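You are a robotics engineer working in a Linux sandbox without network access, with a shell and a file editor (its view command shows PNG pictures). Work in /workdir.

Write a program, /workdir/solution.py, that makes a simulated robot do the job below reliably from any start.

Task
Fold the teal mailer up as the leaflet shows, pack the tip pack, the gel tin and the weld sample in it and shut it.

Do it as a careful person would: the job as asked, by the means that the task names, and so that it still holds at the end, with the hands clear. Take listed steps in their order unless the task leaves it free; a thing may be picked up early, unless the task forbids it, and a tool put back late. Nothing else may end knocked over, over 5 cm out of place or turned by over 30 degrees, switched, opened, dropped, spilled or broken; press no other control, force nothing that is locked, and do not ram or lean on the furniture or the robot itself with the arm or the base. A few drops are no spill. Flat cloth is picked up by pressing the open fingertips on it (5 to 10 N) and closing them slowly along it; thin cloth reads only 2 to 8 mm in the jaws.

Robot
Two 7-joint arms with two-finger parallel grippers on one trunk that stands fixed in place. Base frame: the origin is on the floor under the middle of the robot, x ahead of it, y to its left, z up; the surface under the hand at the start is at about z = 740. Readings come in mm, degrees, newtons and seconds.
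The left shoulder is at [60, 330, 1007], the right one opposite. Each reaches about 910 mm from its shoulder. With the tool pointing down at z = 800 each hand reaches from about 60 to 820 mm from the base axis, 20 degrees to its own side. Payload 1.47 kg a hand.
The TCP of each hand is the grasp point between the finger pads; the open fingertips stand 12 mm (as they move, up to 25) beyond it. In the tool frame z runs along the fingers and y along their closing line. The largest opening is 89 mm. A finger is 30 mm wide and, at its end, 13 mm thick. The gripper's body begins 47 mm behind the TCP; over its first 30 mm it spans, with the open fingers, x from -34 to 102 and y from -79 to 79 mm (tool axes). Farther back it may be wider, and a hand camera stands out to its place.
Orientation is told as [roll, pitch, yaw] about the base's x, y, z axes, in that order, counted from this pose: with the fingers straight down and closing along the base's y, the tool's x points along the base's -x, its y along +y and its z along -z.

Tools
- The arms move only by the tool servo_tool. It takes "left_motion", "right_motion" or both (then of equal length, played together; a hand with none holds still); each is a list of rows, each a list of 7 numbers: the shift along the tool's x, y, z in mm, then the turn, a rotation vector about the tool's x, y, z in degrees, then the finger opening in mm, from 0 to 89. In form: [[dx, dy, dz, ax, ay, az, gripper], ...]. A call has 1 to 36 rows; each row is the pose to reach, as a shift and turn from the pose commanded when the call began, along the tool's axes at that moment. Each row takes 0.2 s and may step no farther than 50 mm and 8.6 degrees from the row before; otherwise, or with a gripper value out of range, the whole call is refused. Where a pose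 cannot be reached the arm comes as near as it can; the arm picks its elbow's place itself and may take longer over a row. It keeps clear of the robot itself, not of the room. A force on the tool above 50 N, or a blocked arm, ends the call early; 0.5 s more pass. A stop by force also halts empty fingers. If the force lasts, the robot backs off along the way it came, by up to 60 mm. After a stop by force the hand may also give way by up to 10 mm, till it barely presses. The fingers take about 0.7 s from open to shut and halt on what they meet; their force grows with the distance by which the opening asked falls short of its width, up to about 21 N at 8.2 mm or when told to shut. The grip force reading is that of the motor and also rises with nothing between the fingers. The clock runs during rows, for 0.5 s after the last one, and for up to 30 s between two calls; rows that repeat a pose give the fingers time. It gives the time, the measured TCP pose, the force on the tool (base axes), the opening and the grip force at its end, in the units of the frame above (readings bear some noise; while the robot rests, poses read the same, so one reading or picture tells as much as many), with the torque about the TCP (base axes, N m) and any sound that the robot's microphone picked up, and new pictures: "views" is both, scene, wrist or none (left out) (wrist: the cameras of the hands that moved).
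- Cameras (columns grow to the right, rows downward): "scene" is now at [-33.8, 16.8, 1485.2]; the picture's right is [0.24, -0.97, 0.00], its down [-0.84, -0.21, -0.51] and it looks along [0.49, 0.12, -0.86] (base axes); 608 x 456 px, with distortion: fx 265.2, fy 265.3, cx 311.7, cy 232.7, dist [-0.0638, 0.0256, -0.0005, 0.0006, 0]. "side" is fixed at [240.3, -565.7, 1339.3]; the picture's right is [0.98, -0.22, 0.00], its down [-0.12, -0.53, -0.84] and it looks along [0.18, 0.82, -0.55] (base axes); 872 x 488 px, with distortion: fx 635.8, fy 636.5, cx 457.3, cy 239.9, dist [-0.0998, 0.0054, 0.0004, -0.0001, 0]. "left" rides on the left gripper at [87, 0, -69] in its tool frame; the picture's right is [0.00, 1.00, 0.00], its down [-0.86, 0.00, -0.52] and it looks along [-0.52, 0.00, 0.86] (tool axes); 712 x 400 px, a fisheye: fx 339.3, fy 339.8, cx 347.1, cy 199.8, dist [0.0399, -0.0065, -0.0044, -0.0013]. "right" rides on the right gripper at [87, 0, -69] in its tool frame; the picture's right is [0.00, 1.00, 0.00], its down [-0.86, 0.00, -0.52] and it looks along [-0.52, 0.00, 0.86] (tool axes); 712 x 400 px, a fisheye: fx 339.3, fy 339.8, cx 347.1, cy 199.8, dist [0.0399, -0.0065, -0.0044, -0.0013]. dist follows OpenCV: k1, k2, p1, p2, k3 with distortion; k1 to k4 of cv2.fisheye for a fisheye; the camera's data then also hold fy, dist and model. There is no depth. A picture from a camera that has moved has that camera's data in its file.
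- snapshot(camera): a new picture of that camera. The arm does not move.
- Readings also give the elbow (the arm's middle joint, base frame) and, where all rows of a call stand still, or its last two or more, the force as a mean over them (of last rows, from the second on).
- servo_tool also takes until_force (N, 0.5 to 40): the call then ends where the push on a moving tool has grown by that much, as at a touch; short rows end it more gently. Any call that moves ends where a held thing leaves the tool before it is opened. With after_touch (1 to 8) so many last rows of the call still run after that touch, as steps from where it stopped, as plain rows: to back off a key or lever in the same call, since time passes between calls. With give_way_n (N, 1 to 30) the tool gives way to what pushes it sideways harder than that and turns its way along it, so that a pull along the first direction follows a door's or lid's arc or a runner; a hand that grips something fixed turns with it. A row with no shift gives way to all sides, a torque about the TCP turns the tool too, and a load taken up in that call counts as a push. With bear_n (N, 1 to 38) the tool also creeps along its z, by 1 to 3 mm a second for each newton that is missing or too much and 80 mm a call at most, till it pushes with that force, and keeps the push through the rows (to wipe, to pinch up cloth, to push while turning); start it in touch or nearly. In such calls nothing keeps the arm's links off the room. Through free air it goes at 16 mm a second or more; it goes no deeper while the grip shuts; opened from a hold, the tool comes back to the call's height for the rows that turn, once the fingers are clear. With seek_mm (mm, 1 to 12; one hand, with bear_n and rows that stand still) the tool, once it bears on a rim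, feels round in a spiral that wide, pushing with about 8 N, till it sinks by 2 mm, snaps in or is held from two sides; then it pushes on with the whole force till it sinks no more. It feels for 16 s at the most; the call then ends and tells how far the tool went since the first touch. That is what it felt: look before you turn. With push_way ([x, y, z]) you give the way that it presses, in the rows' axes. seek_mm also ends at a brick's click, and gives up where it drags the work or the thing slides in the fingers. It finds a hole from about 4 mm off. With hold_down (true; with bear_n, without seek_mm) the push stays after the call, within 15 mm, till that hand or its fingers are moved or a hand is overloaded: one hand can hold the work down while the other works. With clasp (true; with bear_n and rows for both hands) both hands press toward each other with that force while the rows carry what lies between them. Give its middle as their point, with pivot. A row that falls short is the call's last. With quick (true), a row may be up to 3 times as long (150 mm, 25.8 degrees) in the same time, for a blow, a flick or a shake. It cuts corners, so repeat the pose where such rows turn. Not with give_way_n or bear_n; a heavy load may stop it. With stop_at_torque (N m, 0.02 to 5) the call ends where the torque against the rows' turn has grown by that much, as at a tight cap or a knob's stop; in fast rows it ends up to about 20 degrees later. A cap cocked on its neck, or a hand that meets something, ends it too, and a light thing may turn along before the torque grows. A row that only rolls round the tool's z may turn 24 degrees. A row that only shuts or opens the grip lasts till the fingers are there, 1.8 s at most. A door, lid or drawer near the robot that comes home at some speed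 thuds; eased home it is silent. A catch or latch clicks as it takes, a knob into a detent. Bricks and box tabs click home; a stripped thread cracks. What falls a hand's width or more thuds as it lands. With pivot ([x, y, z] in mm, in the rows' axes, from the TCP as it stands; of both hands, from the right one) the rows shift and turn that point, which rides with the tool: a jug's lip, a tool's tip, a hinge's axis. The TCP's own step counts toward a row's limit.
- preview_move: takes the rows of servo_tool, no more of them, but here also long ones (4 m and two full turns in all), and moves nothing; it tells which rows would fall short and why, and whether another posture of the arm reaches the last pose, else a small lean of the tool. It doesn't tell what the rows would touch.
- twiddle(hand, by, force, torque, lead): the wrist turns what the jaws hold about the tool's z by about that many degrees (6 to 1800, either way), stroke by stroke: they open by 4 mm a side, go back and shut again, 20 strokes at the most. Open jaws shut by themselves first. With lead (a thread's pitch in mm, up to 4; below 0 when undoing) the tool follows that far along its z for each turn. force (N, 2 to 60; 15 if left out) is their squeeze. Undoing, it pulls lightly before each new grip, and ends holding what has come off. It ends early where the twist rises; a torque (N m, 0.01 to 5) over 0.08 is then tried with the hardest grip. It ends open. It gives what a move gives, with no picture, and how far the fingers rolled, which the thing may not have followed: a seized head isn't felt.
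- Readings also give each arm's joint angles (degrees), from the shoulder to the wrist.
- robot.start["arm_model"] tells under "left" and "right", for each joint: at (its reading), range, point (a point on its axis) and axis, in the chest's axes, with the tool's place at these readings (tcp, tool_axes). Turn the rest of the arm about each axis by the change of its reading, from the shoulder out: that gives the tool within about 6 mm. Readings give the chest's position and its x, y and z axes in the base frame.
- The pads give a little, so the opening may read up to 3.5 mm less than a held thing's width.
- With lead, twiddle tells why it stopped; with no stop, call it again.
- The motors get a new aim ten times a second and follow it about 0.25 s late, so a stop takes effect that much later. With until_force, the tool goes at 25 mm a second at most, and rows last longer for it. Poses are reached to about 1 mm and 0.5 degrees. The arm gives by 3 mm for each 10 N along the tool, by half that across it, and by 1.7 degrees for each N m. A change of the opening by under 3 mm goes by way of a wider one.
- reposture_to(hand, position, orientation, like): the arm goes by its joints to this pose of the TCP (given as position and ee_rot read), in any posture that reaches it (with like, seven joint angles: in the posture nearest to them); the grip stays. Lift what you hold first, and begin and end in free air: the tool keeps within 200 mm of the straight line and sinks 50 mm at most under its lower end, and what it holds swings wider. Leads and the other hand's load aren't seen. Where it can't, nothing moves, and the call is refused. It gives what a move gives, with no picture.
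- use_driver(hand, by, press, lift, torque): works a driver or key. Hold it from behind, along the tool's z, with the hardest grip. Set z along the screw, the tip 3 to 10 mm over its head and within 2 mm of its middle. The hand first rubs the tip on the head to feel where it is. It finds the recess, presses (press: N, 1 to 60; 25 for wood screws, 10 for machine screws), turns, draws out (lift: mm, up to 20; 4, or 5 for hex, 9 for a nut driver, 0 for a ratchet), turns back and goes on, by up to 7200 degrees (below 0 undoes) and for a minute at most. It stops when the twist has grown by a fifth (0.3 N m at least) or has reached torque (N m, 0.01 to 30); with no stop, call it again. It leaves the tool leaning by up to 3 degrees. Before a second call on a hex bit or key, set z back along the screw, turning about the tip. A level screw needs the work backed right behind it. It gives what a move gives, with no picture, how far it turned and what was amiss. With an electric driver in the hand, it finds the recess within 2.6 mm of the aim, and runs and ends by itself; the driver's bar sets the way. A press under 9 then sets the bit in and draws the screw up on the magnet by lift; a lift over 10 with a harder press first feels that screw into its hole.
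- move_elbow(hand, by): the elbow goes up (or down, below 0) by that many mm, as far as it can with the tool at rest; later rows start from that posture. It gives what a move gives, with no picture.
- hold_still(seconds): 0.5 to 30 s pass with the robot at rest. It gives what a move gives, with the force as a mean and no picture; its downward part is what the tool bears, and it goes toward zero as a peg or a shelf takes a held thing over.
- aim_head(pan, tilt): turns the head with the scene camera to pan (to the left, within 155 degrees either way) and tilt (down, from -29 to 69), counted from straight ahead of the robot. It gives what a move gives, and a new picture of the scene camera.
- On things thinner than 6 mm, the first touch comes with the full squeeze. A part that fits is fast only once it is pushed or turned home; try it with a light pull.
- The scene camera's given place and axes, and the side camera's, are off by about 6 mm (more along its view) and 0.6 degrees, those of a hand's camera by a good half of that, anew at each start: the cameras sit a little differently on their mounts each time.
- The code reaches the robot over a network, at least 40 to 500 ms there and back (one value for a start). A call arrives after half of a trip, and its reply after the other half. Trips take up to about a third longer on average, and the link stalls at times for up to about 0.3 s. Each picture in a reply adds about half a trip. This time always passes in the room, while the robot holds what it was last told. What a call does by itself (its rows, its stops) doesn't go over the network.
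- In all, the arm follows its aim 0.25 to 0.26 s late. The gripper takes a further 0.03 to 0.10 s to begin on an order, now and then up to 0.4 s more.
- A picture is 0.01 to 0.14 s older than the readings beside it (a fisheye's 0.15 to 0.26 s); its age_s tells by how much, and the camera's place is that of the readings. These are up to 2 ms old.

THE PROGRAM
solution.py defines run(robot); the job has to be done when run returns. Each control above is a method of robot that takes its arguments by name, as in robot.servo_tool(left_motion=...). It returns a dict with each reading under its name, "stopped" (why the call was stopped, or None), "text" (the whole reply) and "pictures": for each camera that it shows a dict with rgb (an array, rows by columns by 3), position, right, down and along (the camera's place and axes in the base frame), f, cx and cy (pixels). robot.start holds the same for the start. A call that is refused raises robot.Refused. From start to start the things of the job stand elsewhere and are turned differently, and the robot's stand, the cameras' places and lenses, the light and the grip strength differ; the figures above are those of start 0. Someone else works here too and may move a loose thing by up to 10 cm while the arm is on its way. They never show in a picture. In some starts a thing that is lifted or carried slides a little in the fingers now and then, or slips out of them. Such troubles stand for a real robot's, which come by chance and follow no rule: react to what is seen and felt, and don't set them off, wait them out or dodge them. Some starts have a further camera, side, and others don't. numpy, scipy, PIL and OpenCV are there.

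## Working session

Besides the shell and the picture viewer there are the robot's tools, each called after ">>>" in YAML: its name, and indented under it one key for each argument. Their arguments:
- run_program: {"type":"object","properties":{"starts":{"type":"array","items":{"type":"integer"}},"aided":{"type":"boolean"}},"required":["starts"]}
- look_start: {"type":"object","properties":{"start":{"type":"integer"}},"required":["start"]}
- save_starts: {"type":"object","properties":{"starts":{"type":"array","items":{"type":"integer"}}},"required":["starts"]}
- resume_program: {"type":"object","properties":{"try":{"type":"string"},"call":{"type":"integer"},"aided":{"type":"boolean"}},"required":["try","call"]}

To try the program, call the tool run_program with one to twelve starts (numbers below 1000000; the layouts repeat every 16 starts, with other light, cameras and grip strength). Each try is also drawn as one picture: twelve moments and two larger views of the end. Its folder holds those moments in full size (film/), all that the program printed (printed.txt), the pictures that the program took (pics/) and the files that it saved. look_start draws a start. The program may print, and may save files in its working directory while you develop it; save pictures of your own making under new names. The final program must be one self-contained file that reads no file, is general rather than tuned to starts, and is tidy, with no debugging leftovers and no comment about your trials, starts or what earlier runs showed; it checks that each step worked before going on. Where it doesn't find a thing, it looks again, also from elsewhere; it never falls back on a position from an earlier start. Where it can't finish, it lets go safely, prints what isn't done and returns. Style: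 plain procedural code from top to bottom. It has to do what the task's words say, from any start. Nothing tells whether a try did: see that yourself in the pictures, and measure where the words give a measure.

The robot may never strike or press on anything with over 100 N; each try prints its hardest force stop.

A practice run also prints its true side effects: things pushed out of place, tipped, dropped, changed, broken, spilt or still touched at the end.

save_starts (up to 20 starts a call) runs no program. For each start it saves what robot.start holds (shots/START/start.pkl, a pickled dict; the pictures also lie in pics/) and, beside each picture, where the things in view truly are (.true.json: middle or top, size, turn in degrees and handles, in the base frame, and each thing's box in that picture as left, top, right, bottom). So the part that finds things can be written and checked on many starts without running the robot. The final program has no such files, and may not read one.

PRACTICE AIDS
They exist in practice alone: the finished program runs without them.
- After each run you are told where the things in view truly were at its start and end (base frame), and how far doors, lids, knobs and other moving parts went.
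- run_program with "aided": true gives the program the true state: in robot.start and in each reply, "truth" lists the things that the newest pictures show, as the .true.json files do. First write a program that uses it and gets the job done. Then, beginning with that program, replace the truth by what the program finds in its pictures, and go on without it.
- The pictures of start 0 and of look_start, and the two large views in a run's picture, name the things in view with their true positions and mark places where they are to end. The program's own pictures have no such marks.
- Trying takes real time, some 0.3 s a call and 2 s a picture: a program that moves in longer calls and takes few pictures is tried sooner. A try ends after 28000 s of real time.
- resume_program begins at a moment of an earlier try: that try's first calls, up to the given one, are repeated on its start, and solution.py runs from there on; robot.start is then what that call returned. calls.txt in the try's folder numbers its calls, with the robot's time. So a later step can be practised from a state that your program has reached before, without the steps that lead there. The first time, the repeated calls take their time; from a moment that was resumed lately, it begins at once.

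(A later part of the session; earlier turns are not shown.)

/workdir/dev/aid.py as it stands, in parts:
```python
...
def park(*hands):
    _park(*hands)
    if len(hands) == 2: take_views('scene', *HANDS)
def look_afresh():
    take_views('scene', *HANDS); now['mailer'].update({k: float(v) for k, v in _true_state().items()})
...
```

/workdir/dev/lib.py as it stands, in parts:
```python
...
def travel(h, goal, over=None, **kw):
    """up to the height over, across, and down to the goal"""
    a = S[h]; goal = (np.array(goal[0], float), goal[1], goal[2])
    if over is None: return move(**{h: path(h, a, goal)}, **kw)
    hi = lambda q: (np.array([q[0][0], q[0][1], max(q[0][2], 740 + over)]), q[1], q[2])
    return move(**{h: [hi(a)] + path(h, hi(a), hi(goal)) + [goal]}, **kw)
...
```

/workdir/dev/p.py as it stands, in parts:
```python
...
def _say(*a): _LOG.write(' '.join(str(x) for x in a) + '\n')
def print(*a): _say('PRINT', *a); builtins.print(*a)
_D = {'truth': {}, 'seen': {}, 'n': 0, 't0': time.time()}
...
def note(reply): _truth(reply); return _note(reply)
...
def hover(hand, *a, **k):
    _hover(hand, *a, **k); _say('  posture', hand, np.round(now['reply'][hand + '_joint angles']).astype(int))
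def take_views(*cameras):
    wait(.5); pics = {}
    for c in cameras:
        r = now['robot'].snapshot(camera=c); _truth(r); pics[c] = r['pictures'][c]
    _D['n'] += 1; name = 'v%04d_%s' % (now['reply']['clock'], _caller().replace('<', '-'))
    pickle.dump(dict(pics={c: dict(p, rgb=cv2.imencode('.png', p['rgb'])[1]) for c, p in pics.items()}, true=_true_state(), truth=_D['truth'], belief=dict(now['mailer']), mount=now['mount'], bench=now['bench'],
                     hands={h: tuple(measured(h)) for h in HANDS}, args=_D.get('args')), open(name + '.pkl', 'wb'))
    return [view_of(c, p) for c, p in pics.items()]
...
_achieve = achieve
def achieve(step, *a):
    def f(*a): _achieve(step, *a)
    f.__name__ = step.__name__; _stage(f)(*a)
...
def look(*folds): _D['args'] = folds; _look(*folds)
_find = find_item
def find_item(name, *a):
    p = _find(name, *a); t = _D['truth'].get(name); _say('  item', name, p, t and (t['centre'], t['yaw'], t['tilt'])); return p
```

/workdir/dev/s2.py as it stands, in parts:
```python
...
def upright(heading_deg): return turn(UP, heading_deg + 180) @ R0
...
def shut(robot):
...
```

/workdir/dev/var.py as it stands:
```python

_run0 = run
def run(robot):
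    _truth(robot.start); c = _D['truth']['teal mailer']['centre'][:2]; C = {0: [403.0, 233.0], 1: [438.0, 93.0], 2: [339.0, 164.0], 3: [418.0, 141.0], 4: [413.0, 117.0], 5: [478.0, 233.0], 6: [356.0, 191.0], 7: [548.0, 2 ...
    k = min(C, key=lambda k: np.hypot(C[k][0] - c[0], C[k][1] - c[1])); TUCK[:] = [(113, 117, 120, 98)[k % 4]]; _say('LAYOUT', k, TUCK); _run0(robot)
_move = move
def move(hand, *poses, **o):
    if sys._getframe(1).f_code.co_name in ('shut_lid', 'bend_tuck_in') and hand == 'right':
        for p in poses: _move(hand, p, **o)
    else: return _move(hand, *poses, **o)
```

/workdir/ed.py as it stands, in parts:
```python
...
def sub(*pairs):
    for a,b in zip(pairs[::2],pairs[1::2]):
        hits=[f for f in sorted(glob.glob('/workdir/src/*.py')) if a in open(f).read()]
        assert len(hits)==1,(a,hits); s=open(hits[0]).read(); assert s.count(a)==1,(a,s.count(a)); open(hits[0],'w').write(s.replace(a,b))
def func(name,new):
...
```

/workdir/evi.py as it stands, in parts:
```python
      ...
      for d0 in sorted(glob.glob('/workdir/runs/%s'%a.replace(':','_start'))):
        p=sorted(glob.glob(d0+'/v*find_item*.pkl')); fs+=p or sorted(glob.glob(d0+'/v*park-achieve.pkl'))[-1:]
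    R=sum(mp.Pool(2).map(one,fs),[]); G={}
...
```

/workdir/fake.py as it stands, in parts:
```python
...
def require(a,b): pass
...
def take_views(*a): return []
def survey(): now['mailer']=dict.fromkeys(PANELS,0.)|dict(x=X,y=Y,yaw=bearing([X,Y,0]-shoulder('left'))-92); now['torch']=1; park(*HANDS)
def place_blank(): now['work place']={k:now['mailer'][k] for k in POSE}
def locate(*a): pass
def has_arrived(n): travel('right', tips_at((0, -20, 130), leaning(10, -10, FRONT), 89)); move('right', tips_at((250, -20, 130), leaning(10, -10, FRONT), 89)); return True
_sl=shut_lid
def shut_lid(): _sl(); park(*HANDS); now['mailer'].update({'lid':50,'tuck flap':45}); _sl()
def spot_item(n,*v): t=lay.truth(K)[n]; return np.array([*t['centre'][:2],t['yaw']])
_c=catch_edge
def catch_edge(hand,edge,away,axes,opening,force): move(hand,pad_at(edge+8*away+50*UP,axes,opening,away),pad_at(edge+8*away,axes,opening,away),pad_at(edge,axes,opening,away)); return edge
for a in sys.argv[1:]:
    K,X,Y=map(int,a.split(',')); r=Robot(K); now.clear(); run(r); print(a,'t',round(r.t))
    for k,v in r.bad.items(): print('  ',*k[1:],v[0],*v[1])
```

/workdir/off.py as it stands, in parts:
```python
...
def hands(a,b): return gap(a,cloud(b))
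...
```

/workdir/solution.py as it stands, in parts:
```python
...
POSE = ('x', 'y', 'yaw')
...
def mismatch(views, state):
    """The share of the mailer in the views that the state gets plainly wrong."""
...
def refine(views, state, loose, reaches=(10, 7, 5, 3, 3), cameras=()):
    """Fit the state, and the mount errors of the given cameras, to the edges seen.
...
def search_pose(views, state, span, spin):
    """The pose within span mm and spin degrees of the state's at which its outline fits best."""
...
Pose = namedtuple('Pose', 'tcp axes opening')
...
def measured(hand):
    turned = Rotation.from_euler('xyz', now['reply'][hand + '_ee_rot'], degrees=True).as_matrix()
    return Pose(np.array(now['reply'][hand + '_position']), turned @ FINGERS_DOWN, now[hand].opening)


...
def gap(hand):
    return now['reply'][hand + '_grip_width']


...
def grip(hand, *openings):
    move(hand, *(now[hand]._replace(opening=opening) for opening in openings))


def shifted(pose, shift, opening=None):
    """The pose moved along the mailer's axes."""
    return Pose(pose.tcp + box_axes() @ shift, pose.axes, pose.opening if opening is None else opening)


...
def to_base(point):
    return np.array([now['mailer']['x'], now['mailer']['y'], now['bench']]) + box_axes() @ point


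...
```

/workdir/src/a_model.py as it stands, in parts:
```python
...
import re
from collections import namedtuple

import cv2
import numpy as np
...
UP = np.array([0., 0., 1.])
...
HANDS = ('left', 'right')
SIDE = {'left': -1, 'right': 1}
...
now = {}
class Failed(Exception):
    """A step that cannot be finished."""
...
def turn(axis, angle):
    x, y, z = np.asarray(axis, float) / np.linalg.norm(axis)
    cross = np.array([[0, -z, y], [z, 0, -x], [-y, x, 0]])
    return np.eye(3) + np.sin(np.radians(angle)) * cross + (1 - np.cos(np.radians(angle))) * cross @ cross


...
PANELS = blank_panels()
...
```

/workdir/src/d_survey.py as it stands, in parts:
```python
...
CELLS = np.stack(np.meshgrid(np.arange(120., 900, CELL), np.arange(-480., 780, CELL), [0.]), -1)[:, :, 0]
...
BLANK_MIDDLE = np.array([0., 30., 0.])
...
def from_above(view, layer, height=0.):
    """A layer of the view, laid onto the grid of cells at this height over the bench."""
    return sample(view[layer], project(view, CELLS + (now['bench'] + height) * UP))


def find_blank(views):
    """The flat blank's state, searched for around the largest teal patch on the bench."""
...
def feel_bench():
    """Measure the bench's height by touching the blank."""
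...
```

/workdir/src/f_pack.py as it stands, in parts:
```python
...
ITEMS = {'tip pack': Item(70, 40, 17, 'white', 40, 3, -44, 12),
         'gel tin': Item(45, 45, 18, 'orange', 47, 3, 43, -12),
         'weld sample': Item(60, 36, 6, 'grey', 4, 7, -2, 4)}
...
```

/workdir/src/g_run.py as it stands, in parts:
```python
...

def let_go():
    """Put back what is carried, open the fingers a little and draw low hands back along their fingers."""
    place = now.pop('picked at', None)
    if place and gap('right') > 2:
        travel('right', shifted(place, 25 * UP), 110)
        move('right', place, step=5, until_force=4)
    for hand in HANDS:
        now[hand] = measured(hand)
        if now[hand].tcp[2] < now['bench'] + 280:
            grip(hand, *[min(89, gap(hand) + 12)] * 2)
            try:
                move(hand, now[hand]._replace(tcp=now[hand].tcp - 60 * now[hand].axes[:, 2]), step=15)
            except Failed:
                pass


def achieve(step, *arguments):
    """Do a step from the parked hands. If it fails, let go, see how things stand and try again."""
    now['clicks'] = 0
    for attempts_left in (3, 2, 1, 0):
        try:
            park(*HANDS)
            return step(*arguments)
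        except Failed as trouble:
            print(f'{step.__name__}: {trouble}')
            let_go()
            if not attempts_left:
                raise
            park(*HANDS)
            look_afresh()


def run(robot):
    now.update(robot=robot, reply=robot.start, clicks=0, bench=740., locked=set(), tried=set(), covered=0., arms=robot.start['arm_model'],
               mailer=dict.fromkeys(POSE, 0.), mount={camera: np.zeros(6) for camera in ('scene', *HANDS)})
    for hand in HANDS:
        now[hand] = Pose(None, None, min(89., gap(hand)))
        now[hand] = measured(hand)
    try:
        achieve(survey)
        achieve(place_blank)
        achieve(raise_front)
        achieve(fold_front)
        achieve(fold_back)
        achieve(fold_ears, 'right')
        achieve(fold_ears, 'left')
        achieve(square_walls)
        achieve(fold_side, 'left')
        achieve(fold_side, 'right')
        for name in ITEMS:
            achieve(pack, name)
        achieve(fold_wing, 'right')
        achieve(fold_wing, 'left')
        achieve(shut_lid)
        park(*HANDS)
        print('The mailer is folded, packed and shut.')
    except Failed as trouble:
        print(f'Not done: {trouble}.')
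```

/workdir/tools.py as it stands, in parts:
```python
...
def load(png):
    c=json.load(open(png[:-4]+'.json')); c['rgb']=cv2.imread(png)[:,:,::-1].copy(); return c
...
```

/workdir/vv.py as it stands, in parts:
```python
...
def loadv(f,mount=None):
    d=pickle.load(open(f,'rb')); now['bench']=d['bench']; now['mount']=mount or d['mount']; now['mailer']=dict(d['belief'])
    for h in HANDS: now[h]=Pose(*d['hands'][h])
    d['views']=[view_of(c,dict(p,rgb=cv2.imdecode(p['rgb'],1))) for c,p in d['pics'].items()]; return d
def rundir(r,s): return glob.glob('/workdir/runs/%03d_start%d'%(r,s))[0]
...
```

```bash
cd /workdir && cat > tmp/s.py <<'E'
import os; os.environ['OMP_NUM_THREADS']=os.environ['OPENBLAS_NUM_THREADS']='1'
from vv import *
import multiprocessing as mp
def one(d0):
    fs=sorted(glob.glob(d0+'/v*survey*.pkl'))
    if len(fs)<7: return
    z={c:np.zeros(6) for c in ('scene',*HANDS)}
    vs=[]
    for f in fs: vs+=loadv(f,z)['views']
    st=find_blank(vs[:3]); a=mismatch(vs[:3],st)
    c=pickle.load(open(d0+'/cp_survey.pkl','rb')); now['mount']=c['mount']; st=c['mailer']
    return d0[-11:],round(a,3),round(mismatch(vs,st),3),round(mismatch(vs,dict(st,x=st['x']+15)),3),round(mismatch(vs,dict(st,x=st['x']+40)),3)
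for r in mp.Pool(2).map(one,sorted(glob.glob('/workdir/runs/06[45]_*'))): print(*r,end=' | ')
E
python3 tmp/s.py
```

```text
064_start64 0.002 0.0 0.062 0.185 | 064_start66 0.001 0.0 0.061 0.197 | 064_start68 0.002 0.0 0.051 0.186 | 064_start72 0.002 0.0 0.075 0.198 | 064_start73 0.001 0.0 0.06 0.199 | 064_start75 0.007 0.0 0.064 0.191 | 064_start77 0.001 0.0 0.064 0.199 | 064_start79 0.002 0.0 0.064 0.197 | 065_start80 0.002 0.0 0.062 0.185 | 065_start81 0.01 0.001 0.034 0.128 | 065_start82 0.001 0.0 0.06 0.198 | 065_start83 0.001 0.0 0.048 0.168 | 065_start84 0.001 0.0 0.051 0.184 | 065_start85 0.013 0.001 0.06 0.202 | 065_start86 0.001 0.0 0.064 0.193 | 065_start89 0.001 0.0 0.058 0.194 | 065_start90 0.002 0.001 0.059 0.196 | 065_start91 0.001 0.0 0.063 0.187 | 065_start92 0.003 0.0 0.043 0.162 | 065_start94 0.005 0.001 0.06 0.194 | 
```

```bash
cd /workdir && python3 - <<'E'
from ed import *
func('find_blank','''
def find_blank():
    """Search for the flat blank around the largest teal patch on the bench. Returns the views that show it."""
    for pan, y in ((None, None), (25, 380), (5, 130)):
        if pan:
            note(now['robot'].aim_head(pan=pan, tilt=57))
            hover('left', Pose(np.array([380., y, now['bench'] + 330]), upright(0), 89))
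        views = take_views('scene', *HANDS)
        teal = np.uint8(sum(from_above(view, 'teal') for view in views) > 0.7)
        count, labels, stats, _ = cv2.connectedComponentsWithStats(cv2.erode(teal, np.ones((9, 9))))
        if count > 1:
            x, y, _ = CELLS[labels == 1 + stats[1:, cv2.CC_STAT_AREA].argmax()].mean(0)
            state = search_pose(views, dict.fromkeys(PANELS, 0.) | {'x': x, 'y': y, 'yaw': 0.}, 100, 180)
            now['mailer'] = refine(views, state, POSE, (16, 10, 6))
            if mismatch(views, now['mailer']) < 0.12:
                return views
    raise Failed('the mailer is not to be seen')
''')
func('survey','''
def survey():
    """Find the blank, and learn from it how the cameras sit on their mounts."""
    now['mount'] = {camera: np.zeros(6) for camera in ('scene', *HANDS)}
    find_blank()
    feel_bench()
    park('left')
    views = find_blank()
    for hand, s in SIDE.items():
        for heading, place in ((0, (20, -60 * s, 130)), (0, (70, -110 * s, 250)), (100 * s, (0, -80 * s, 250))):
            hover(hand, Pose(to_base(BLANK_MIDDLE) + place, turn((1, 0, 0), 20 * s) @ upright(heading), 89))
            views += take_views(hand)
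        park(hand)
    now['mailer'] = refine(views, now['mailer'], POSE, (16, 10, 6, 4, 3), ('scene', *HANDS))
    require(mismatch(views, now['mailer']) < 0.03, 'the views of the blank do not agree')
''')
func('achieve','''
def achieve(aim, step, *arguments):
    """Do a step from the parked hands. If it fails, let go, see how things stand and try again."""
    now['clicks'] = 0
    for attempt in range(4):
        try:
            park(*HANDS)
            if attempt and step is not survey:
                look_afresh()
            return step(*arguments)
        except (Failed, now['robot'].Refused) as trouble:
            print(f'Trouble with {aim}: {trouble}.')
            let_go()
    raise Failed(aim)
''')
func('run','''
def run(robot):
    now.update(robot=robot, reply=robot.start, arms=robot.start['arm_model'], mailer=dict.fromkeys(POSE, 0.),
               bench=740., clicks=0, locked=set(), tried=set(), covered=0.)
    for hand in HANDS:
        now[hand] = Pose(None, None, min(89., gap(hand)))
        now[hand] = measured(hand)
    try:
        achieve('finding the blank', survey)
        achieve('bringing the blank to hand', place_blank)
        achieve('raising the front wall', raise_front)
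        achieve('folding the front wall', fold_front)
        achieve('folding the back wall', fold_back)
        achieve('turning the right ears in', fold_ears, 'right')
        achieve('turning the left ears in', fold_ears, 'left')
        achieve('squaring the walls', square_walls)
        achieve('folding the left wall', fold_side, 'left')
        achieve('folding the right wall', fold_side, 'right')
        for name in ITEMS:
            achieve(f'packing the {name}', pack, name)
        achieve("folding the lid's right wing", fold_wing, 'right')
        achieve("folding the lid's left wing", fold_wing, 'left')
        achieve('shutting the lid', shut_lid)
        print('The mailer is folded, packed and shut.')
    except Failed as aim:
        print(f'Not done: {aim}, and whatever comes after it.')
    try:
        park(*HANDS)
    except Failed as trouble:
        print(f'The hands are not parked: {trouble}.')
''')
func('let_go','''
def let_go():
    """Put back what is carried, open the fingers a little and draw low hands back along their fingers."""
    place = now.pop('picked at', None)
    if place and gap('right') > 2:
        with suppress(Failed):
            travel('right', shifted(place, 25 * UP), 110)
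            move('right', place, step=5, until_force=4)
    for hand in HANDS:
        now[hand] = measured(hand)
        if now[hand].tcp[2] < now['bench'] + 280:
            with suppress(Failed):
                grip(hand, *[min(89, gap(hand) + 12)] * 2)
                move(hand, now[hand]._replace(tcp=now[hand].tcp - 60 * now[hand].axes[:, 2]), step=15)
''')
sub("from collections import namedtuple\n","from collections import namedtuple\nfrom contextlib import suppress\n")
sub("""    try:
        park(*HANDS)
    except Failed as trouble:
        print(f'The hands are not parked: {trouble}.')
""","""    with suppress(Failed):
        park(*HANDS)
""")
s=open('dev/p.py').read()
s=s.replace("""def achieve(step, *a):
    def f(*a): _achieve(step, *a)""","""def achieve(aim, step, *a):
    def f(*a): _achieve(aim, step, *a)""")
s=s.replace("""_find = find_item
def find_item(name, *a):
    p = _find(name, *a); t = _D['truth'].get(name); _say('  item', name, p, t and (t['centre'], t['yaw'], t['tilt'])); return p""",
"""_spot = spot_item
def spot_item(name, *a):
    p = _spot(name, *a); t = _D['truth'].get(name); _say('  item', name, a[0], p, t and (t['centre'], t['yaw'], t['tilt']), 'score %.2f' % _D['score']); return p
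_match = match_item
def match_item(*a):
    r = _match(*a); _D['score'] = r[0]; return r""")
s=s.replace("mount=now['mount'], bench","mount=dict(now['mount']), bench")
open('dev/p.py','w').write(s)
s=open('dev/var.py').read()
s=s.replace("(113, 117, 120, 98)[k % 4]","98 if k in (3, 8, 10, 12, 13, 6) else 122").replace("('shut_lid', 'bend_tuck_in') and hand == 'right'","('shut_lid', 'bend_tuck_in', 'steer_tuck_down') and hand == 'right'").replace("        for p in poses: _move(hand, p, **o)","        for p in poses:\n            if _move(hand, p, **o): return True")
open('dev/var.py','w').write(s)
E
sed -i "s/v\*find_item\*.pkl/v*_item*.pkl/" evi.py; tail -c 200 src/g_run.py | cat -A | tail -5; python3 fake.py 0,380,245 | cut -c1-150; cat > tmp/s.py <<'E'
from vv import *
fs=sorted(glob.glob(rundir(65,80)+'/v*survey*.pkl')); d=loadv(fs[0],{c:np.zeros(6) for c in ('scene',*HANDS)})
def take_views(*a): return d['views']
find_blank(); print({k:now['mailer'][k] for k in POSE},{k:d['true'][k] for k in POSE})
E
python3 tmp/s.py; ./mk p.py var.py
```

```text
        print(f'Not done: {aim}, and whatever comes after it.')$
    with suppress(Failed):$
        park(*HANDS)$
$
$
The mailer is folded, packed and shut.
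0,380,245 t 844
   ARMS  0 raise_front:857 (31, 47)
   lim left 0 lock_side:1048<fold_side:1094 [-19.  -6.  23. 158. -10.  27. 175.]
Traceback (most recent call last):
  File "/workdir/tmp/s.py", line 4, in <module>
    find_blank(); print({k:now['mailer'][k] for k in POSE},{k:d['true'][k] for k in POSE})
    ~~~~~~~~~~^^
  File "<string>", line 640, in find_blank
  File "<string>", line 625, in take_views
  File "<string>", line 374, in wait
KeyError: 'robot'
```

```bash
cd /workdir && cat > tmp/s.py <<'E'
import vv
from vv import *
fs=sorted(glob.glob(rundir(65,80)+'/v*survey*.pkl')); d=loadv(fs[0],{c:np.zeros(6) for c in ('scene',*HANDS)})
vv.take_views=lambda *a: d['views']
find_blank(); print({k:now['mailer'][k] for k in POSE},{k:d['true'][k] for k in POSE})
E
python3 tmp/s.py; df -h /workdir | tail -1; du -sh runs
```

```text
{'x': np.float64(404.50745493605694), 'y': np.float64(233.44108386197706), 'yaw': np.float64(-85.99939415095567)} {'x': np.float64(403.0), 'y': np.float64(233.0), 'yaw': -86.0}
/dev/vda        252G  4.3G   77G   6% /
2.9G	runs
```

>>> run_program:
  starts: [96,97,99,100,101,102,103,104,106,108,109,111]
  aided: true

```text
start 96: the program ran to its end; ended at 1212 s after 739 calls; force stops 0; side effects: none; picture: runs/066_start96/film.png
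truly, at the start (base frame, mm): teal mailer middle [403.0, 234.0, 741.0], turned -86.0 degrees; tip pack middle [325.0, -50.0, 748.0], turned 165.0 degrees; teal mailer inside top [407.0, 234.0, 743.0], turned -86.0 degrees; gel tin middle [529.0, 3.0, 749.0], turned -124.0 degrees; weld sample middle [588.0, -79.0, 749.0], turned 147.0 degrees; teal mailer left back ear middle [473.0, 351.0, 741.0], turned to 0.0 degrees (shut 90.0, open 0.0); teal mailer left outer wall middle [394.0, 356.0, 741.0], turned to -0.0 degrees (shut 90.0, open 0.0); teal mailer left wall top middle [392.0, 388.0, 741.0], turned to -0.0 degrees (shut 90.0, open 0.0); teal mailer left inner wall middle [389.0, 419.0, 741.0], turned to -0.0 degrees (shut 90.0, open 0.0); teal mailer left lid wing middle [555.0, 348.0, 741.0], turned to 0.0 degrees (shut 90.0, open 0.0); teal mailer back wall middle [483.0, 239.0, 741.0], turned to -0.0 degrees (shut 90.0, open 0.0); teal mailer left front ear middle [316.0, 340.0, 741.0], turned to -0.0 degrees (shut 90.0, open 0.0); teal mailer right inner wall middle [416.0, 48.0, 741.0], turned to -0.0 degrees (shut 90.0, open 0.0); teal mailer lid middle [562.0, 245.0, 741.0], turned to -0.0 degrees (shut 90.0, open 0.0); teal mailer front wall middle [323.0, 228.0, 741.0], turned to 0.0 degrees (shut 90.0, open 0.0); teal mailer right wall top middle [414.0, 79.0, 741.0], turned to -0.0 degrees (shut 90.0, open 0.0)
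truly, at the end (base frame, mm): teal mailer middle [381.0, 229.0, 741.0], turned -109.0 degrees; tip pack middle [401.0, 268.0, 751.0], turned 159.0 degrees; teal mailer inside top [385.0, 227.0, 743.0], turned -109.0 degrees; gel tin middle [371.0, 189.0, 752.0], turned -87.0 degrees; weld sample middle [381.0, 230.0, 752.0], turned 160.0 degrees; teal mailer left wall top middle [411.0, 314.0, 800.0], turned to 74.4 degrees (shut 90.0, open 0.0); practice torch middle [416.0, 670.0, 801.0], turned -90.0 degrees; teal mailer left front ear middle [380.0, 325.0, 772.0], turned to 89.4 degrees (shut 90.0, open 0.0); teal mailer left outer wall middle [412.0, 317.0, 771.0], turned to 89.7 degrees (shut 90.0, open 0.0); teal mailer left lid wing middle [409.0, 305.0, 776.0], turned to 91.5 degrees (shut 90.0, open 0.0); teal mailer left inner wall middle [409.0, 310.0, 773.0], turned to 104.6 degrees (shut 90.0, open 0.0); teal mailer left back ear middle [437.0, 304.0, 769.0], turned to 89.5 degrees (shut 90.0, open 0.0); teal mailer lid middle [381.0, 229.0, 797.0], turned to 91.3 degrees (shut 90.0, open 0.0); teal mailer front wall middle [329.0, 247.0, 770.0], turned to 82.8 degrees (shut 90.0, open 0.0); teal mailer tuck flap middle [335.0, 245.0, 769.0], turned to 88.0 degrees (shut 90.0, open 0.0); teal mailer back wall middle [429.0, 212.0, 771.0], turned to 91.3 degrees (shut 90.0, open 0.0)
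truly, parts that move: teal mailer left back ear turns from 90 (shut) to 0 (open) degrees: 0 at the start, -18.9 to 144.3 on the way, 89.5 at the end; teal mailer left outer wall turns from 90 (shut) to 0 (open) degrees: -0 at the start, -0.1 to 90.5 on the way, 89.7 at the end; teal mailer left wall top turns from 90 (shut) to 0 (open) degrees: -0 at the start, -3.7 to 80.8 on the way, 74.4 at the end; teal mailer left inner wall turns from 90 (shut) to 0 (open) degrees: -0 at the start, -1.3 to 119.5 on the way, 104.6 at the end; teal mailer left lid wing turns from 90 (shut) to 0 (open) degrees: 0 at the start, 0 to 161.9 on the way, 91.5 at the end; teal mailer back wall turns from 90 (shut) to 0 (open) degrees: -0 at the start, -0 to 144.7 on the way, 91.3 at the end; teal mailer left front ear turns from 90 (shut) to 0 (open) degrees: -0 at the start, -26.4 to 148.8 on the way, 89.4 at the end; teal mailer right inner wall turns from 90 (shut) to 0 (open) degrees: -0 at the start, -10.2 to 118.8 on the way, 98.6 at the end
The mailer is folded, packed and shut.

start 97: the program ran to its end; ended at 1405 s after 837 calls; force stops 0; side effects: none; picture: runs/066_start97/film.png
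truly, at the start (base frame, mm): teal mailer middle [438.0, 93.0, 741.0], turned -6.0 degrees; tip pack middle [375.0, -129.0, 748.0], turned 112.0 degrees; teal mailer inside top [438.0, 97.0, 743.0], turned -6.0 degrees; gel tin middle [412.0, -229.0, 749.0], turned -172.0 degrees; weld sample middle [469.0, -102.0, 749.0], turned 88.0 degrees; teal mailer back wall middle [446.0, 174.0, 741.0], turned to -0.0 degrees (shut 90.0, open 0.0); teal mailer front wall middle [430.0, 14.0, 741.0], turned to 0.0 degrees (shut 90.0, open 0.0); teal mailer right outer wall middle [560.0, 81.0, 741.0], turned to -0.0 degrees (shut 90.0, open 0.0); teal mailer right back ear middle [558.0, 160.0, 741.0], turned to 0.0 degrees (shut 90.0, open 0.0); teal mailer left outer wall middle [316.0, 106.0, 741.0], turned to -0.0 degrees (shut 90.0, open 0.0); teal mailer left back ear middle [334.0, 183.0, 741.0], turned to 0.0 degrees (shut 90.0, open 0.0); teal mailer lid middle [454.0, 252.0, 741.0], turned to -0.0 degrees (shut 90.0, open 0.0); teal mailer right front ear middle [542.0, 3.0, 741.0], turned to -0.0 degrees (shut 90.0, open 0.0); teal mailer right wall top middle [592.0, 77.0, 741.0], turned to -0.0 degrees (shut 90.0, open 0.0); teal mailer left front ear middle [318.0, 26.0, 741.0], turned to -0.0 degrees (shut 90.0, open 0.0); teal mailer left wall top middle [284.0, 109.0, 741.0], turned to -0.0 degrees (shut 90.0, open 0.0)
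truly, at the end (base frame, mm): teal mailer middle [375.0, 255.0, 741.0], turned -110.0 degrees; tip pack middle [394.0, 296.0, 751.0], turned 159.0 degrees; teal mailer inside top [379.0, 254.0, 743.0], turned -110.0 degrees; gel tin middle [365.0, 216.0, 752.0], turned -118.0 degrees; weld sample middle [379.0, 256.0, 752.0], turned 159.0 degrees; practice torch middle [367.0, 570.0, 801.0], turned -90.0 degrees; teal mailer left wall top middle [406.0, 340.0, 800.0], turned to 77.0 degrees (shut 90.0, open 0.0); teal mailer left front ear middle [377.0, 351.0, 771.0], turned to 89.4 degrees (shut 90.0, open 0.0); teal mailer left lid wing middle [404.0, 331.0, 776.0], turned to 91.3 degrees (shut 90.0, open 0.0); teal mailer left outer wall middle [407.0, 343.0, 771.0], turned to 89.7 degrees (shut 90.0, open 0.0); teal mailer left inner wall middle [405.0, 336.0, 773.0], turned to 102.1 degrees (shut 90.0, open 0.0); teal mailer left back ear middle [433.0, 330.0, 769.0], turned to 89.5 degrees (shut 90.0, open 0.0); teal mailer lid middle [375.0, 255.0, 797.0], turned to 91.3 degrees (shut 90.0, open 0.0); teal mailer front wall middle [325.0, 274.0, 770.0], turned to 85.3 degrees (shut 90.0, open 0.0); teal mailer tuck flap middle [329.0, 272.0, 769.0], turned to 88.1 degrees (shut 90.0, open 0.0); teal mailer back wall middle [423.0, 238.0, 771.0], turned to 91.3 degrees (shut 90.0, open 0.0)
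truly, parts that move: teal mailer back wall turns from 90 (shut) to 0 (open) degrees: -0 at the start, -0 to 147 on the way, 91.3 at the end; teal mailer front wall turns from 90 (shut) to 0 (open) degrees: 0 at the start, 0 to 147.9 on the way, 85.3 at the end; teal mailer right outer wall turns from 90 (shut) to 0 (open) degrees: -0 at the start, -0.4 to 90.5 on the way, 89.5 at the end; teal mailer right back ear turns from 90 (shut) to 0 (open) degrees: 0 at the start, -25.1 to 144.9 on the way, 89.5 at the end; teal mailer left outer wall turns from 90 (shut) to 0 (open) degrees: -0 at the start, -0.1 to 90.5 on the way, 89.7 at the end; teal mailer left back ear turns from 90 (shut) to 0 (open) degrees: 0 at the start, -25.1 to 143.2 on the way, 89.5 at the end; teal mailer lid turns from 90 (shut) to 0 (open) degrees: -0 at the start, -3.9 to 91.3 on the way, 91.3 at the end; teal mailer right front ear turns from 90 (shut) to 0 (open) degrees: -0 at the start, -31.5 to 148.9 on the way, 89.4 at the end
The mailer is folded, packed and shut.

start 99: the program ran to its end; ended at 1525 s after 852 calls; force stops 0; side effects: none; picture: runs/066_start99/film.png
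truly, at the start (base frame, mm): teal mailer middle [418.0, 141.0, 741.0], turned -127.0 degrees; tip pack middle [567.0, -114.0, 748.0], turned -78.0 degrees; teal mailer inside top [422.0, 139.0, 743.0], turned -127.0 degrees; gel tin middle [341.0, -183.0, 749.0], turned 98.0 degrees; weld sample middle [468.0, -142.0, 749.0], turned -24.0 degrees; teal mailer left outer wall middle [493.0, 239.0, 741.0], turned to -0.0 degrees (shut 90.0, open 0.0); teal mailer left wall top middle [513.0, 264.0, 741.0], turned to -0.0 degrees (shut 90.0, open 0.0); teal mailer left inner wall middle [532.0, 289.0, 741.0], turned to -0.0 degrees (shut 90.0, open 0.0); teal mailer left front ear middle [424.0, 279.0, 741.0], turned to -0.0 degrees (shut 90.0, open 0.0); teal mailer left back ear middle [550.0, 183.0, 741.0], turned to 0.0 degrees (shut 90.0, open 0.0); teal mailer front wall middle [355.0, 190.0, 741.0], turned to 0.0 degrees (shut 90.0, open 0.0); teal mailer back wall middle [483.0, 92.0, 741.0], turned to -0.0 degrees (shut 90.0, open 0.0); teal mailer left lid wing middle [608.0, 126.0, 741.0], turned to 0.0 degrees (shut 90.0, open 0.0); teal mailer lid middle [545.0, 45.0, 741.0], turned to -0.0 degrees (shut 90.0, open 0.0); teal mailer right lid wing middle [483.0, -38.0, 741.0], turned to 0.0 degrees (shut 90.0, open 0.0); teal mailer right outer wall middle [344.0, 44.0, 741.0], turned to -0.0 degrees (shut 90.0, open 0.0)
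truly, at the end (base frame, mm): teal mailer middle [415.0, 259.0, 741.0], turned -105.0 degrees; tip pack middle [429.0, 301.0, 751.0], turned -17.0 degrees; teal mailer inside top [419.0, 258.0, 743.0], turned -105.0 degrees; gel tin middle [403.0, 216.0, 752.0], turned 144.0 degrees; weld sample middle [416.0, 260.0, 752.0], turned -16.0 degrees; practice torch middle [466.0, 620.0, 801.0], turned -90.0 degrees; teal mailer left wall top middle [439.0, 346.0, 800.0], turned to 76.0 degrees (shut 90.0, open 0.0); teal mailer left front ear middle [410.0, 354.0, 770.0], turned to 89.4 degrees (shut 90.0, open 0.0); teal mailer left lid wing middle [438.0, 338.0, 776.0], turned to 89.9 degrees (shut 90.0, open 0.0); teal mailer left outer wall middle [440.0, 350.0, 771.0], turned to 89.7 degrees (shut 90.0, open 0.0); teal mailer left inner wall middle [438.0, 343.0, 773.0], turned to 103.1 degrees (shut 90.0, open 0.0); teal mailer left back ear middle [467.0, 339.0, 769.0], turned to 89.5 degrees (shut 90.0, open 0.0); teal mailer lid middle [416.0, 259.0, 797.0], turned to 91.3 degrees (shut 90.0, open 0.0); teal mailer front wall middle [364.0, 273.0, 770.0], turned to 86.5 degrees (shut 90.0, open 0.0); teal mailer tuck flap middle [368.0, 272.0, 769.0], turned to 88.1 degrees (shut 90.0, open 0.0); teal mailer back wall middle [465.0, 246.0, 771.0], turned to 91.3 degrees (shut 90.0, open 0.0)
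truly, parts that move: teal mailer left outer wall turns from 90 (shut) to 0 (open) degrees: -0 at the start, -0.1 to 91 on the way, 89.7 at the end; teal mailer left wall top turns from 90 (shut) to 0 (open) degrees: -0 at the start, -0 to 86.3 on the way, 76 at the end; teal mailer left inner wall turns from 90 (shut) to 0 (open) degrees: -0 at the start, -12.1 to 118.4 on the way, 103.1 at the end; teal mailer left front ear turns from 90 (shut) to 0 (open) degrees: -0 at the start, -52.3 to 151.6 on the way, 89.4 at the end; teal mailer left back ear turns from 90 (shut) to 0 (open) degrees: 0 at the start, -22.6 to 143.3 on the way, 89.5 at the end; teal mailer front wall turns from 90 (shut) to 0 (open) degrees: 0 at the start, 0 to 153.1 on the way, 86.5 at the end; teal mailer back wall turns from 90 (shut) to 0 (open) degrees: -0 at the start, -0 to 146.2 on the way, 91.3 at the end; teal mailer left lid wing turns from 90 (shut) to 0 (open) degrees: 0 at the start, 0 to 158.7 on the way, 89.9 at the end
Trouble with shutting the lid: the tuck flap meets the front wall.
The mailer is folded, packed and shut.

start 100: the program ran to its end; ended at 1288 s after 782 calls; force stops 0; side effects: none; picture: runs/066_start100/film.png
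truly, at the start (base frame, mm): teal mailer middle [413.0, 117.0, 741.0], turned -61.0 degrees; tip pack middle [434.0, -178.0, 748.0], turned 100.0 degrees; teal mailer inside top [416.0, 119.0, 743.0], turned -61.0 degrees; gel tin middle [403.0, -300.0, 749.0], turned -118.0 degrees; weld sample middle [608.0, -246.0, 749.0], turned -131.0 degrees; teal mailer back wall middle [483.0, 157.0, 741.0], turned to -0.0 degrees (shut 90.0, open 0.0); teal mailer right back ear middle [537.0, 58.0, 741.0], turned to 0.0 degrees (shut 90.0, open 0.0); teal mailer right outer wall middle [473.0, 10.0, 741.0], turned to -0.0 degrees (shut 90.0, open 0.0); teal mailer front wall middle [343.0, 78.0, 741.0], turned to 0.0 degrees (shut 90.0, open 0.0); teal mailer lid middle [552.0, 196.0, 741.0], turned to -0.0 degrees (shut 90.0, open 0.0); teal mailer right wall top middle [489.0, -18.0, 741.0], turned to -0.0 degrees (shut 90.0, open 0.0); teal mailer right front ear middle [399.0, -20.0, 741.0], turned to -0.0 degrees (shut 90.0, open 0.0); teal mailer left back ear middle [426.0, 254.0, 741.0], turned to 0.0 degrees (shut 90.0, open 0.0); teal mailer left outer wall middle [353.0, 224.0, 741.0], turned to -0.0 degrees (shut 90.0, open 0.0); teal mailer right lid wing middle [603.0, 106.0, 741.0], turned to 0.0 degrees (shut 90.0, open 0.0); teal mailer right inner wall middle [504.0, -45.0, 741.0], turned to -0.0 degrees (shut 90.0, open 0.0)
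truly, at the end (base frame, mm): teal mailer middle [405.0, 215.0, 741.0], turned -114.0 degrees; tip pack middle [426.0, 255.0, 751.0], turned 155.0 degrees; teal mailer inside top [409.0, 213.0, 743.0], turned -114.0 degrees; gel tin middle [391.0, 176.0, 752.0], turned -57.0 degrees; weld sample middle [406.0, 217.0, 752.0], turned -24.0 degrees; practice torch middle [417.0, 520.0, 801.0], turned -90.0 degrees; teal mailer left wall top middle [442.0, 297.0, 800.0], turned to 77.9 degrees (shut 90.0, open 0.0); teal mailer left front ear middle [415.0, 309.0, 770.0], turned to 89.4 degrees (shut 90.0, open 0.0); teal mailer left lid wing middle [440.0, 289.0, 776.0], turned to 89.4 degrees (shut 90.0, open 0.0); teal mailer left outer wall middle [444.0, 300.0, 771.0], turned to 89.6 degrees (shut 90.0, open 0.0); teal mailer left inner wall middle [441.0, 293.0, 773.0], turned to 101.2 degrees (shut 90.0, open 0.0); teal mailer left back ear middle [468.0, 285.0, 769.0], turned to 89.5 degrees (shut 90.0, open 0.0); teal mailer lid middle [406.0, 215.0, 797.0], turned to 91.3 degrees (shut 90.0, open 0.0); teal mailer front wall middle [357.0, 236.0, 770.0], turned to 87.4 degrees (shut 90.0, open 0.0); teal mailer tuck flap middle [361.0, 235.0, 769.0], turned to 88.2 degrees (shut 90.0, open 0.0); teal mailer back wall middle [452.0, 194.0, 771.0], turned to 91.3 degrees (shut 90.0, open 0.0)
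truly, parts that move: teal mailer back wall turns from 90 (shut) to 0 (open) degrees: -0 at the start, -0 to 145 on the way, 91.3 at the end; teal mailer right back ear turns from 90 (shut) to 0 (open) degrees: 0 at the start, -19.6 to 146.9 on the way, 89.5 at the end; teal mailer right outer wall turns from 90 (shut) to 0 (open) degrees: -0 at the start, -0.2 to 90.5 on the way, 89.6 at the end; teal mailer front wall turns from 90 (shut) to 0 (open) degrees: 0 at the start, 0 to 148.4 on the way, 87.4 at the end; teal mailer lid turns from 90 (shut) to 0 (open) degrees: -0 at the start, -2.3 to 91.3 on the way, 91.3 at the end; teal mailer right wall top turns from 90 (shut) to 0 (open) degrees: -0 at the start, -0.5 to 90.7 on the way, 80.9 at the end; teal mailer right front ear turns from 90 (shut) to 0 (open) degrees: -0 at the start, -33.7 to 149 on the way, 89.4 at the end; teal mailer left back ear turns from 90 (shut) to 0 (open) degrees: 0 at the start, -19.6 to 145.9 on the way, 89.5 at the end
The mailer is folded, packed and shut.

start 101: the program ran to its end; ended at 1232 s after 738 calls; force stops 0; side effects: none; picture: runs/066_start101/film.png
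truly, at the start (base frame, mm): teal mailer middle [478.0, 233.0, 741.0], turned -109.0 degrees; tip pack middle [380.0, -85.0, 748.0], turned 45.0 degrees; teal mailer inside top [482.0, 232.0, 743.0], turned -109.0 degrees; gel tin middle [481.0, -25.0, 749.0], turned -89.0 degrees; weld sample middle [571.0, -97.0, 749.0], turned -123.0 degrees; teal mailer front wall middle [402.0, 258.0, 741.0], turned to 0.0 degrees (shut 90.0, open 0.0); teal mailer left outer wall middle [517.0, 349.0, 741.0], turned to -0.0 degrees (shut 90.0, open 0.0); teal mailer left front ear middle [439.0, 365.0, 741.0], turned to -0.0 degrees (shut 90.0, open 0.0); teal mailer back wall middle [554.0, 207.0, 741.0], turned to -0.0 degrees (shut 90.0, open 0.0); teal mailer left wall top middle [527.0, 380.0, 741.0], turned to -0.0 degrees (shut 90.0, open 0.0); teal mailer left back ear middle [589.0, 314.0, 741.0], turned to 0.0 degrees (shut 90.0, open 0.0); teal mailer left inner wall middle [537.0, 410.0, 741.0], turned to -0.0 degrees (shut 90.0, open 0.0); teal mailer right front ear middle [367.0, 151.0, 741.0], turned to -0.0 degrees (shut 90.0, open 0.0); teal mailer right outer wall middle [439.0, 117.0, 741.0], turned to -0.0 degrees (shut 90.0, open 0.0); teal mailer right back ear middle [517.0, 101.0, 741.0], turned to 0.0 degrees (shut 90.0, open 0.0); teal mailer lid middle [629.0, 182.0, 741.0], turned to -0.0 degrees (shut 90.0, open 0.0)
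truly, at the end (base frame, mm): teal mailer middle [428.0, 246.0, 741.0], turned -105.0 degrees; tip pack middle [436.0, 289.0, 751.0], turned 164.0 degrees; teal mailer inside top [432.0, 245.0, 743.0], turned -105.0 degrees; gel tin middle [418.0, 205.0, 752.0], turned -49.0 degrees; weld sample middle [424.0, 249.0, 752.0], turned -15.0 degrees; teal mailer left wall top middle [452.0, 334.0, 800.0], turned to 75.9 degrees (shut 90.0, open 0.0); teal mailer left front ear middle [421.0, 342.0, 771.0], turned to 89.4 degrees (shut 90.0, open 0.0); practice torch middle [467.0, 670.0, 801.0], turned -90.0 degrees; teal mailer left lid wing middle [450.0, 325.0, 776.0], turned to 92.1 degrees (shut 90.0, open 0.0); teal mailer left outer wall middle [453.0, 337.0, 771.0], turned to 89.7 degrees (shut 90.0, open 0.0); teal mailer left inner wall middle [451.0, 330.0, 773.0], turned to 103.2 degrees (shut 90.0, open 0.0); teal mailer left back ear middle [479.0, 326.0, 769.0], turned to 89.5 degrees (shut 90.0, open 0.0); teal mailer lid middle [429.0, 246.0, 797.0], turned to 91.3 degrees (shut 90.0, open 0.0); teal mailer front wall middle [376.0, 261.0, 770.0], turned to 84.9 degrees (shut 90.0, open 0.0); teal mailer tuck flap middle [381.0, 259.0, 769.0], turned to 88.1 degrees (shut 90.0, open 0.0); teal mailer back wall middle [477.0, 233.0, 771.0], turned to 91.3 degrees (shut 90.0, open 0.0)
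truly, parts that move: teal mailer front wall turns from 90 (shut) to 0 (open) degrees: 0 at the start, 0 to 149 on the way, 84.9 at the end; teal mailer left outer wall turns from 90 (shut) to 0 (open) degrees: -0 at the start, -0.1 to 90.5 on the way, 89.7 at the end; teal mailer left front ear turns from 90 (shut) to 0 (open) degrees: -0 at the start, -36.4 to 150.6 on the way, 89.4 at the end; teal mailer back wall turns from 90 (shut) to 0 (open) degrees: -0 at the start, -0 to 145.3 on the way, 91.3 at the end; teal mailer left wall top turns from 90 (shut) to 0 (open) degrees: -0 at the start, -0 to 86.5 on the way, 75.9 at the end; teal mailer left back ear turns from 90 (shut) to 0 (open) degrees: 0 at the start, -20.5 to 144.8 on the way, 89.5 at the end; teal mailer left inner wall turns from 90 (shut) to 0 (open) degrees: -0 at the start, -7.2 to 118.3 on the way, 103.2 at the end; teal mailer right front ear turns from 90 (shut) to 0 (open) degrees: -0 at the start, -36.4 to 148.9 on the way, 89.4 at the end
The mailer is folded, packed and shut.

start 102: the program ran to its end; ended at 1624 s after 810 calls; force stops 0; side effects: none; picture: runs/066_start102/film.png
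truly, at the start (base frame, mm): teal mailer middle [356.0, 192.0, 741.0], turned -87.0 degrees; tip pack middle [318.0, -99.0, 748.0], turned 40.0 degrees; teal mailer inside top [360.0, 192.0, 743.0], turned -87.0 degrees; gel tin middle [546.0, 7.0, 749.0], turned -179.0 degrees; weld sample middle [474.0, -100.0, 749.0], turned 172.0 degrees; teal mailer left back ear middle [429.0, 308.0, 741.0], turned to 0.0 degrees (shut 90.0, open 0.0); teal mailer left lid wing middle [510.0, 303.0, 741.0], turned to 0.0 degrees (shut 90.0, open 0.0); teal mailer left outer wall middle [349.0, 314.0, 741.0], turned to -0.0 degrees (shut 90.0, open 0.0); teal mailer back wall middle [436.0, 196.0, 741.0], turned to -0.0 degrees (shut 90.0, open 0.0); teal mailer left wall top middle [347.0, 346.0, 741.0], turned to -0.0 degrees (shut 90.0, open 0.0); teal mailer lid middle [515.0, 200.0, 741.0], turned to -0.0 degrees (shut 90.0, open 0.0); teal mailer left inner wall middle [346.0, 378.0, 741.0], turned to -0.0 degrees (shut 90.0, open 0.0); teal mailer tuck flap middle [590.0, 204.0, 741.0], turned to -0.0 degrees (shut 90.0, open 0.0); teal mailer left front ear middle [271.0, 300.0, 741.0], turned to -0.0 degrees (shut 90.0, open 0.0); teal mailer front wall middle [275.0, 187.0, 741.0], turned to 0.0 degrees (shut 90.0, open 0.0); teal mailer right back ear middle [440.0, 84.0, 741.0], turned to 0.0 degrees (shut 90.0, open 0.0)
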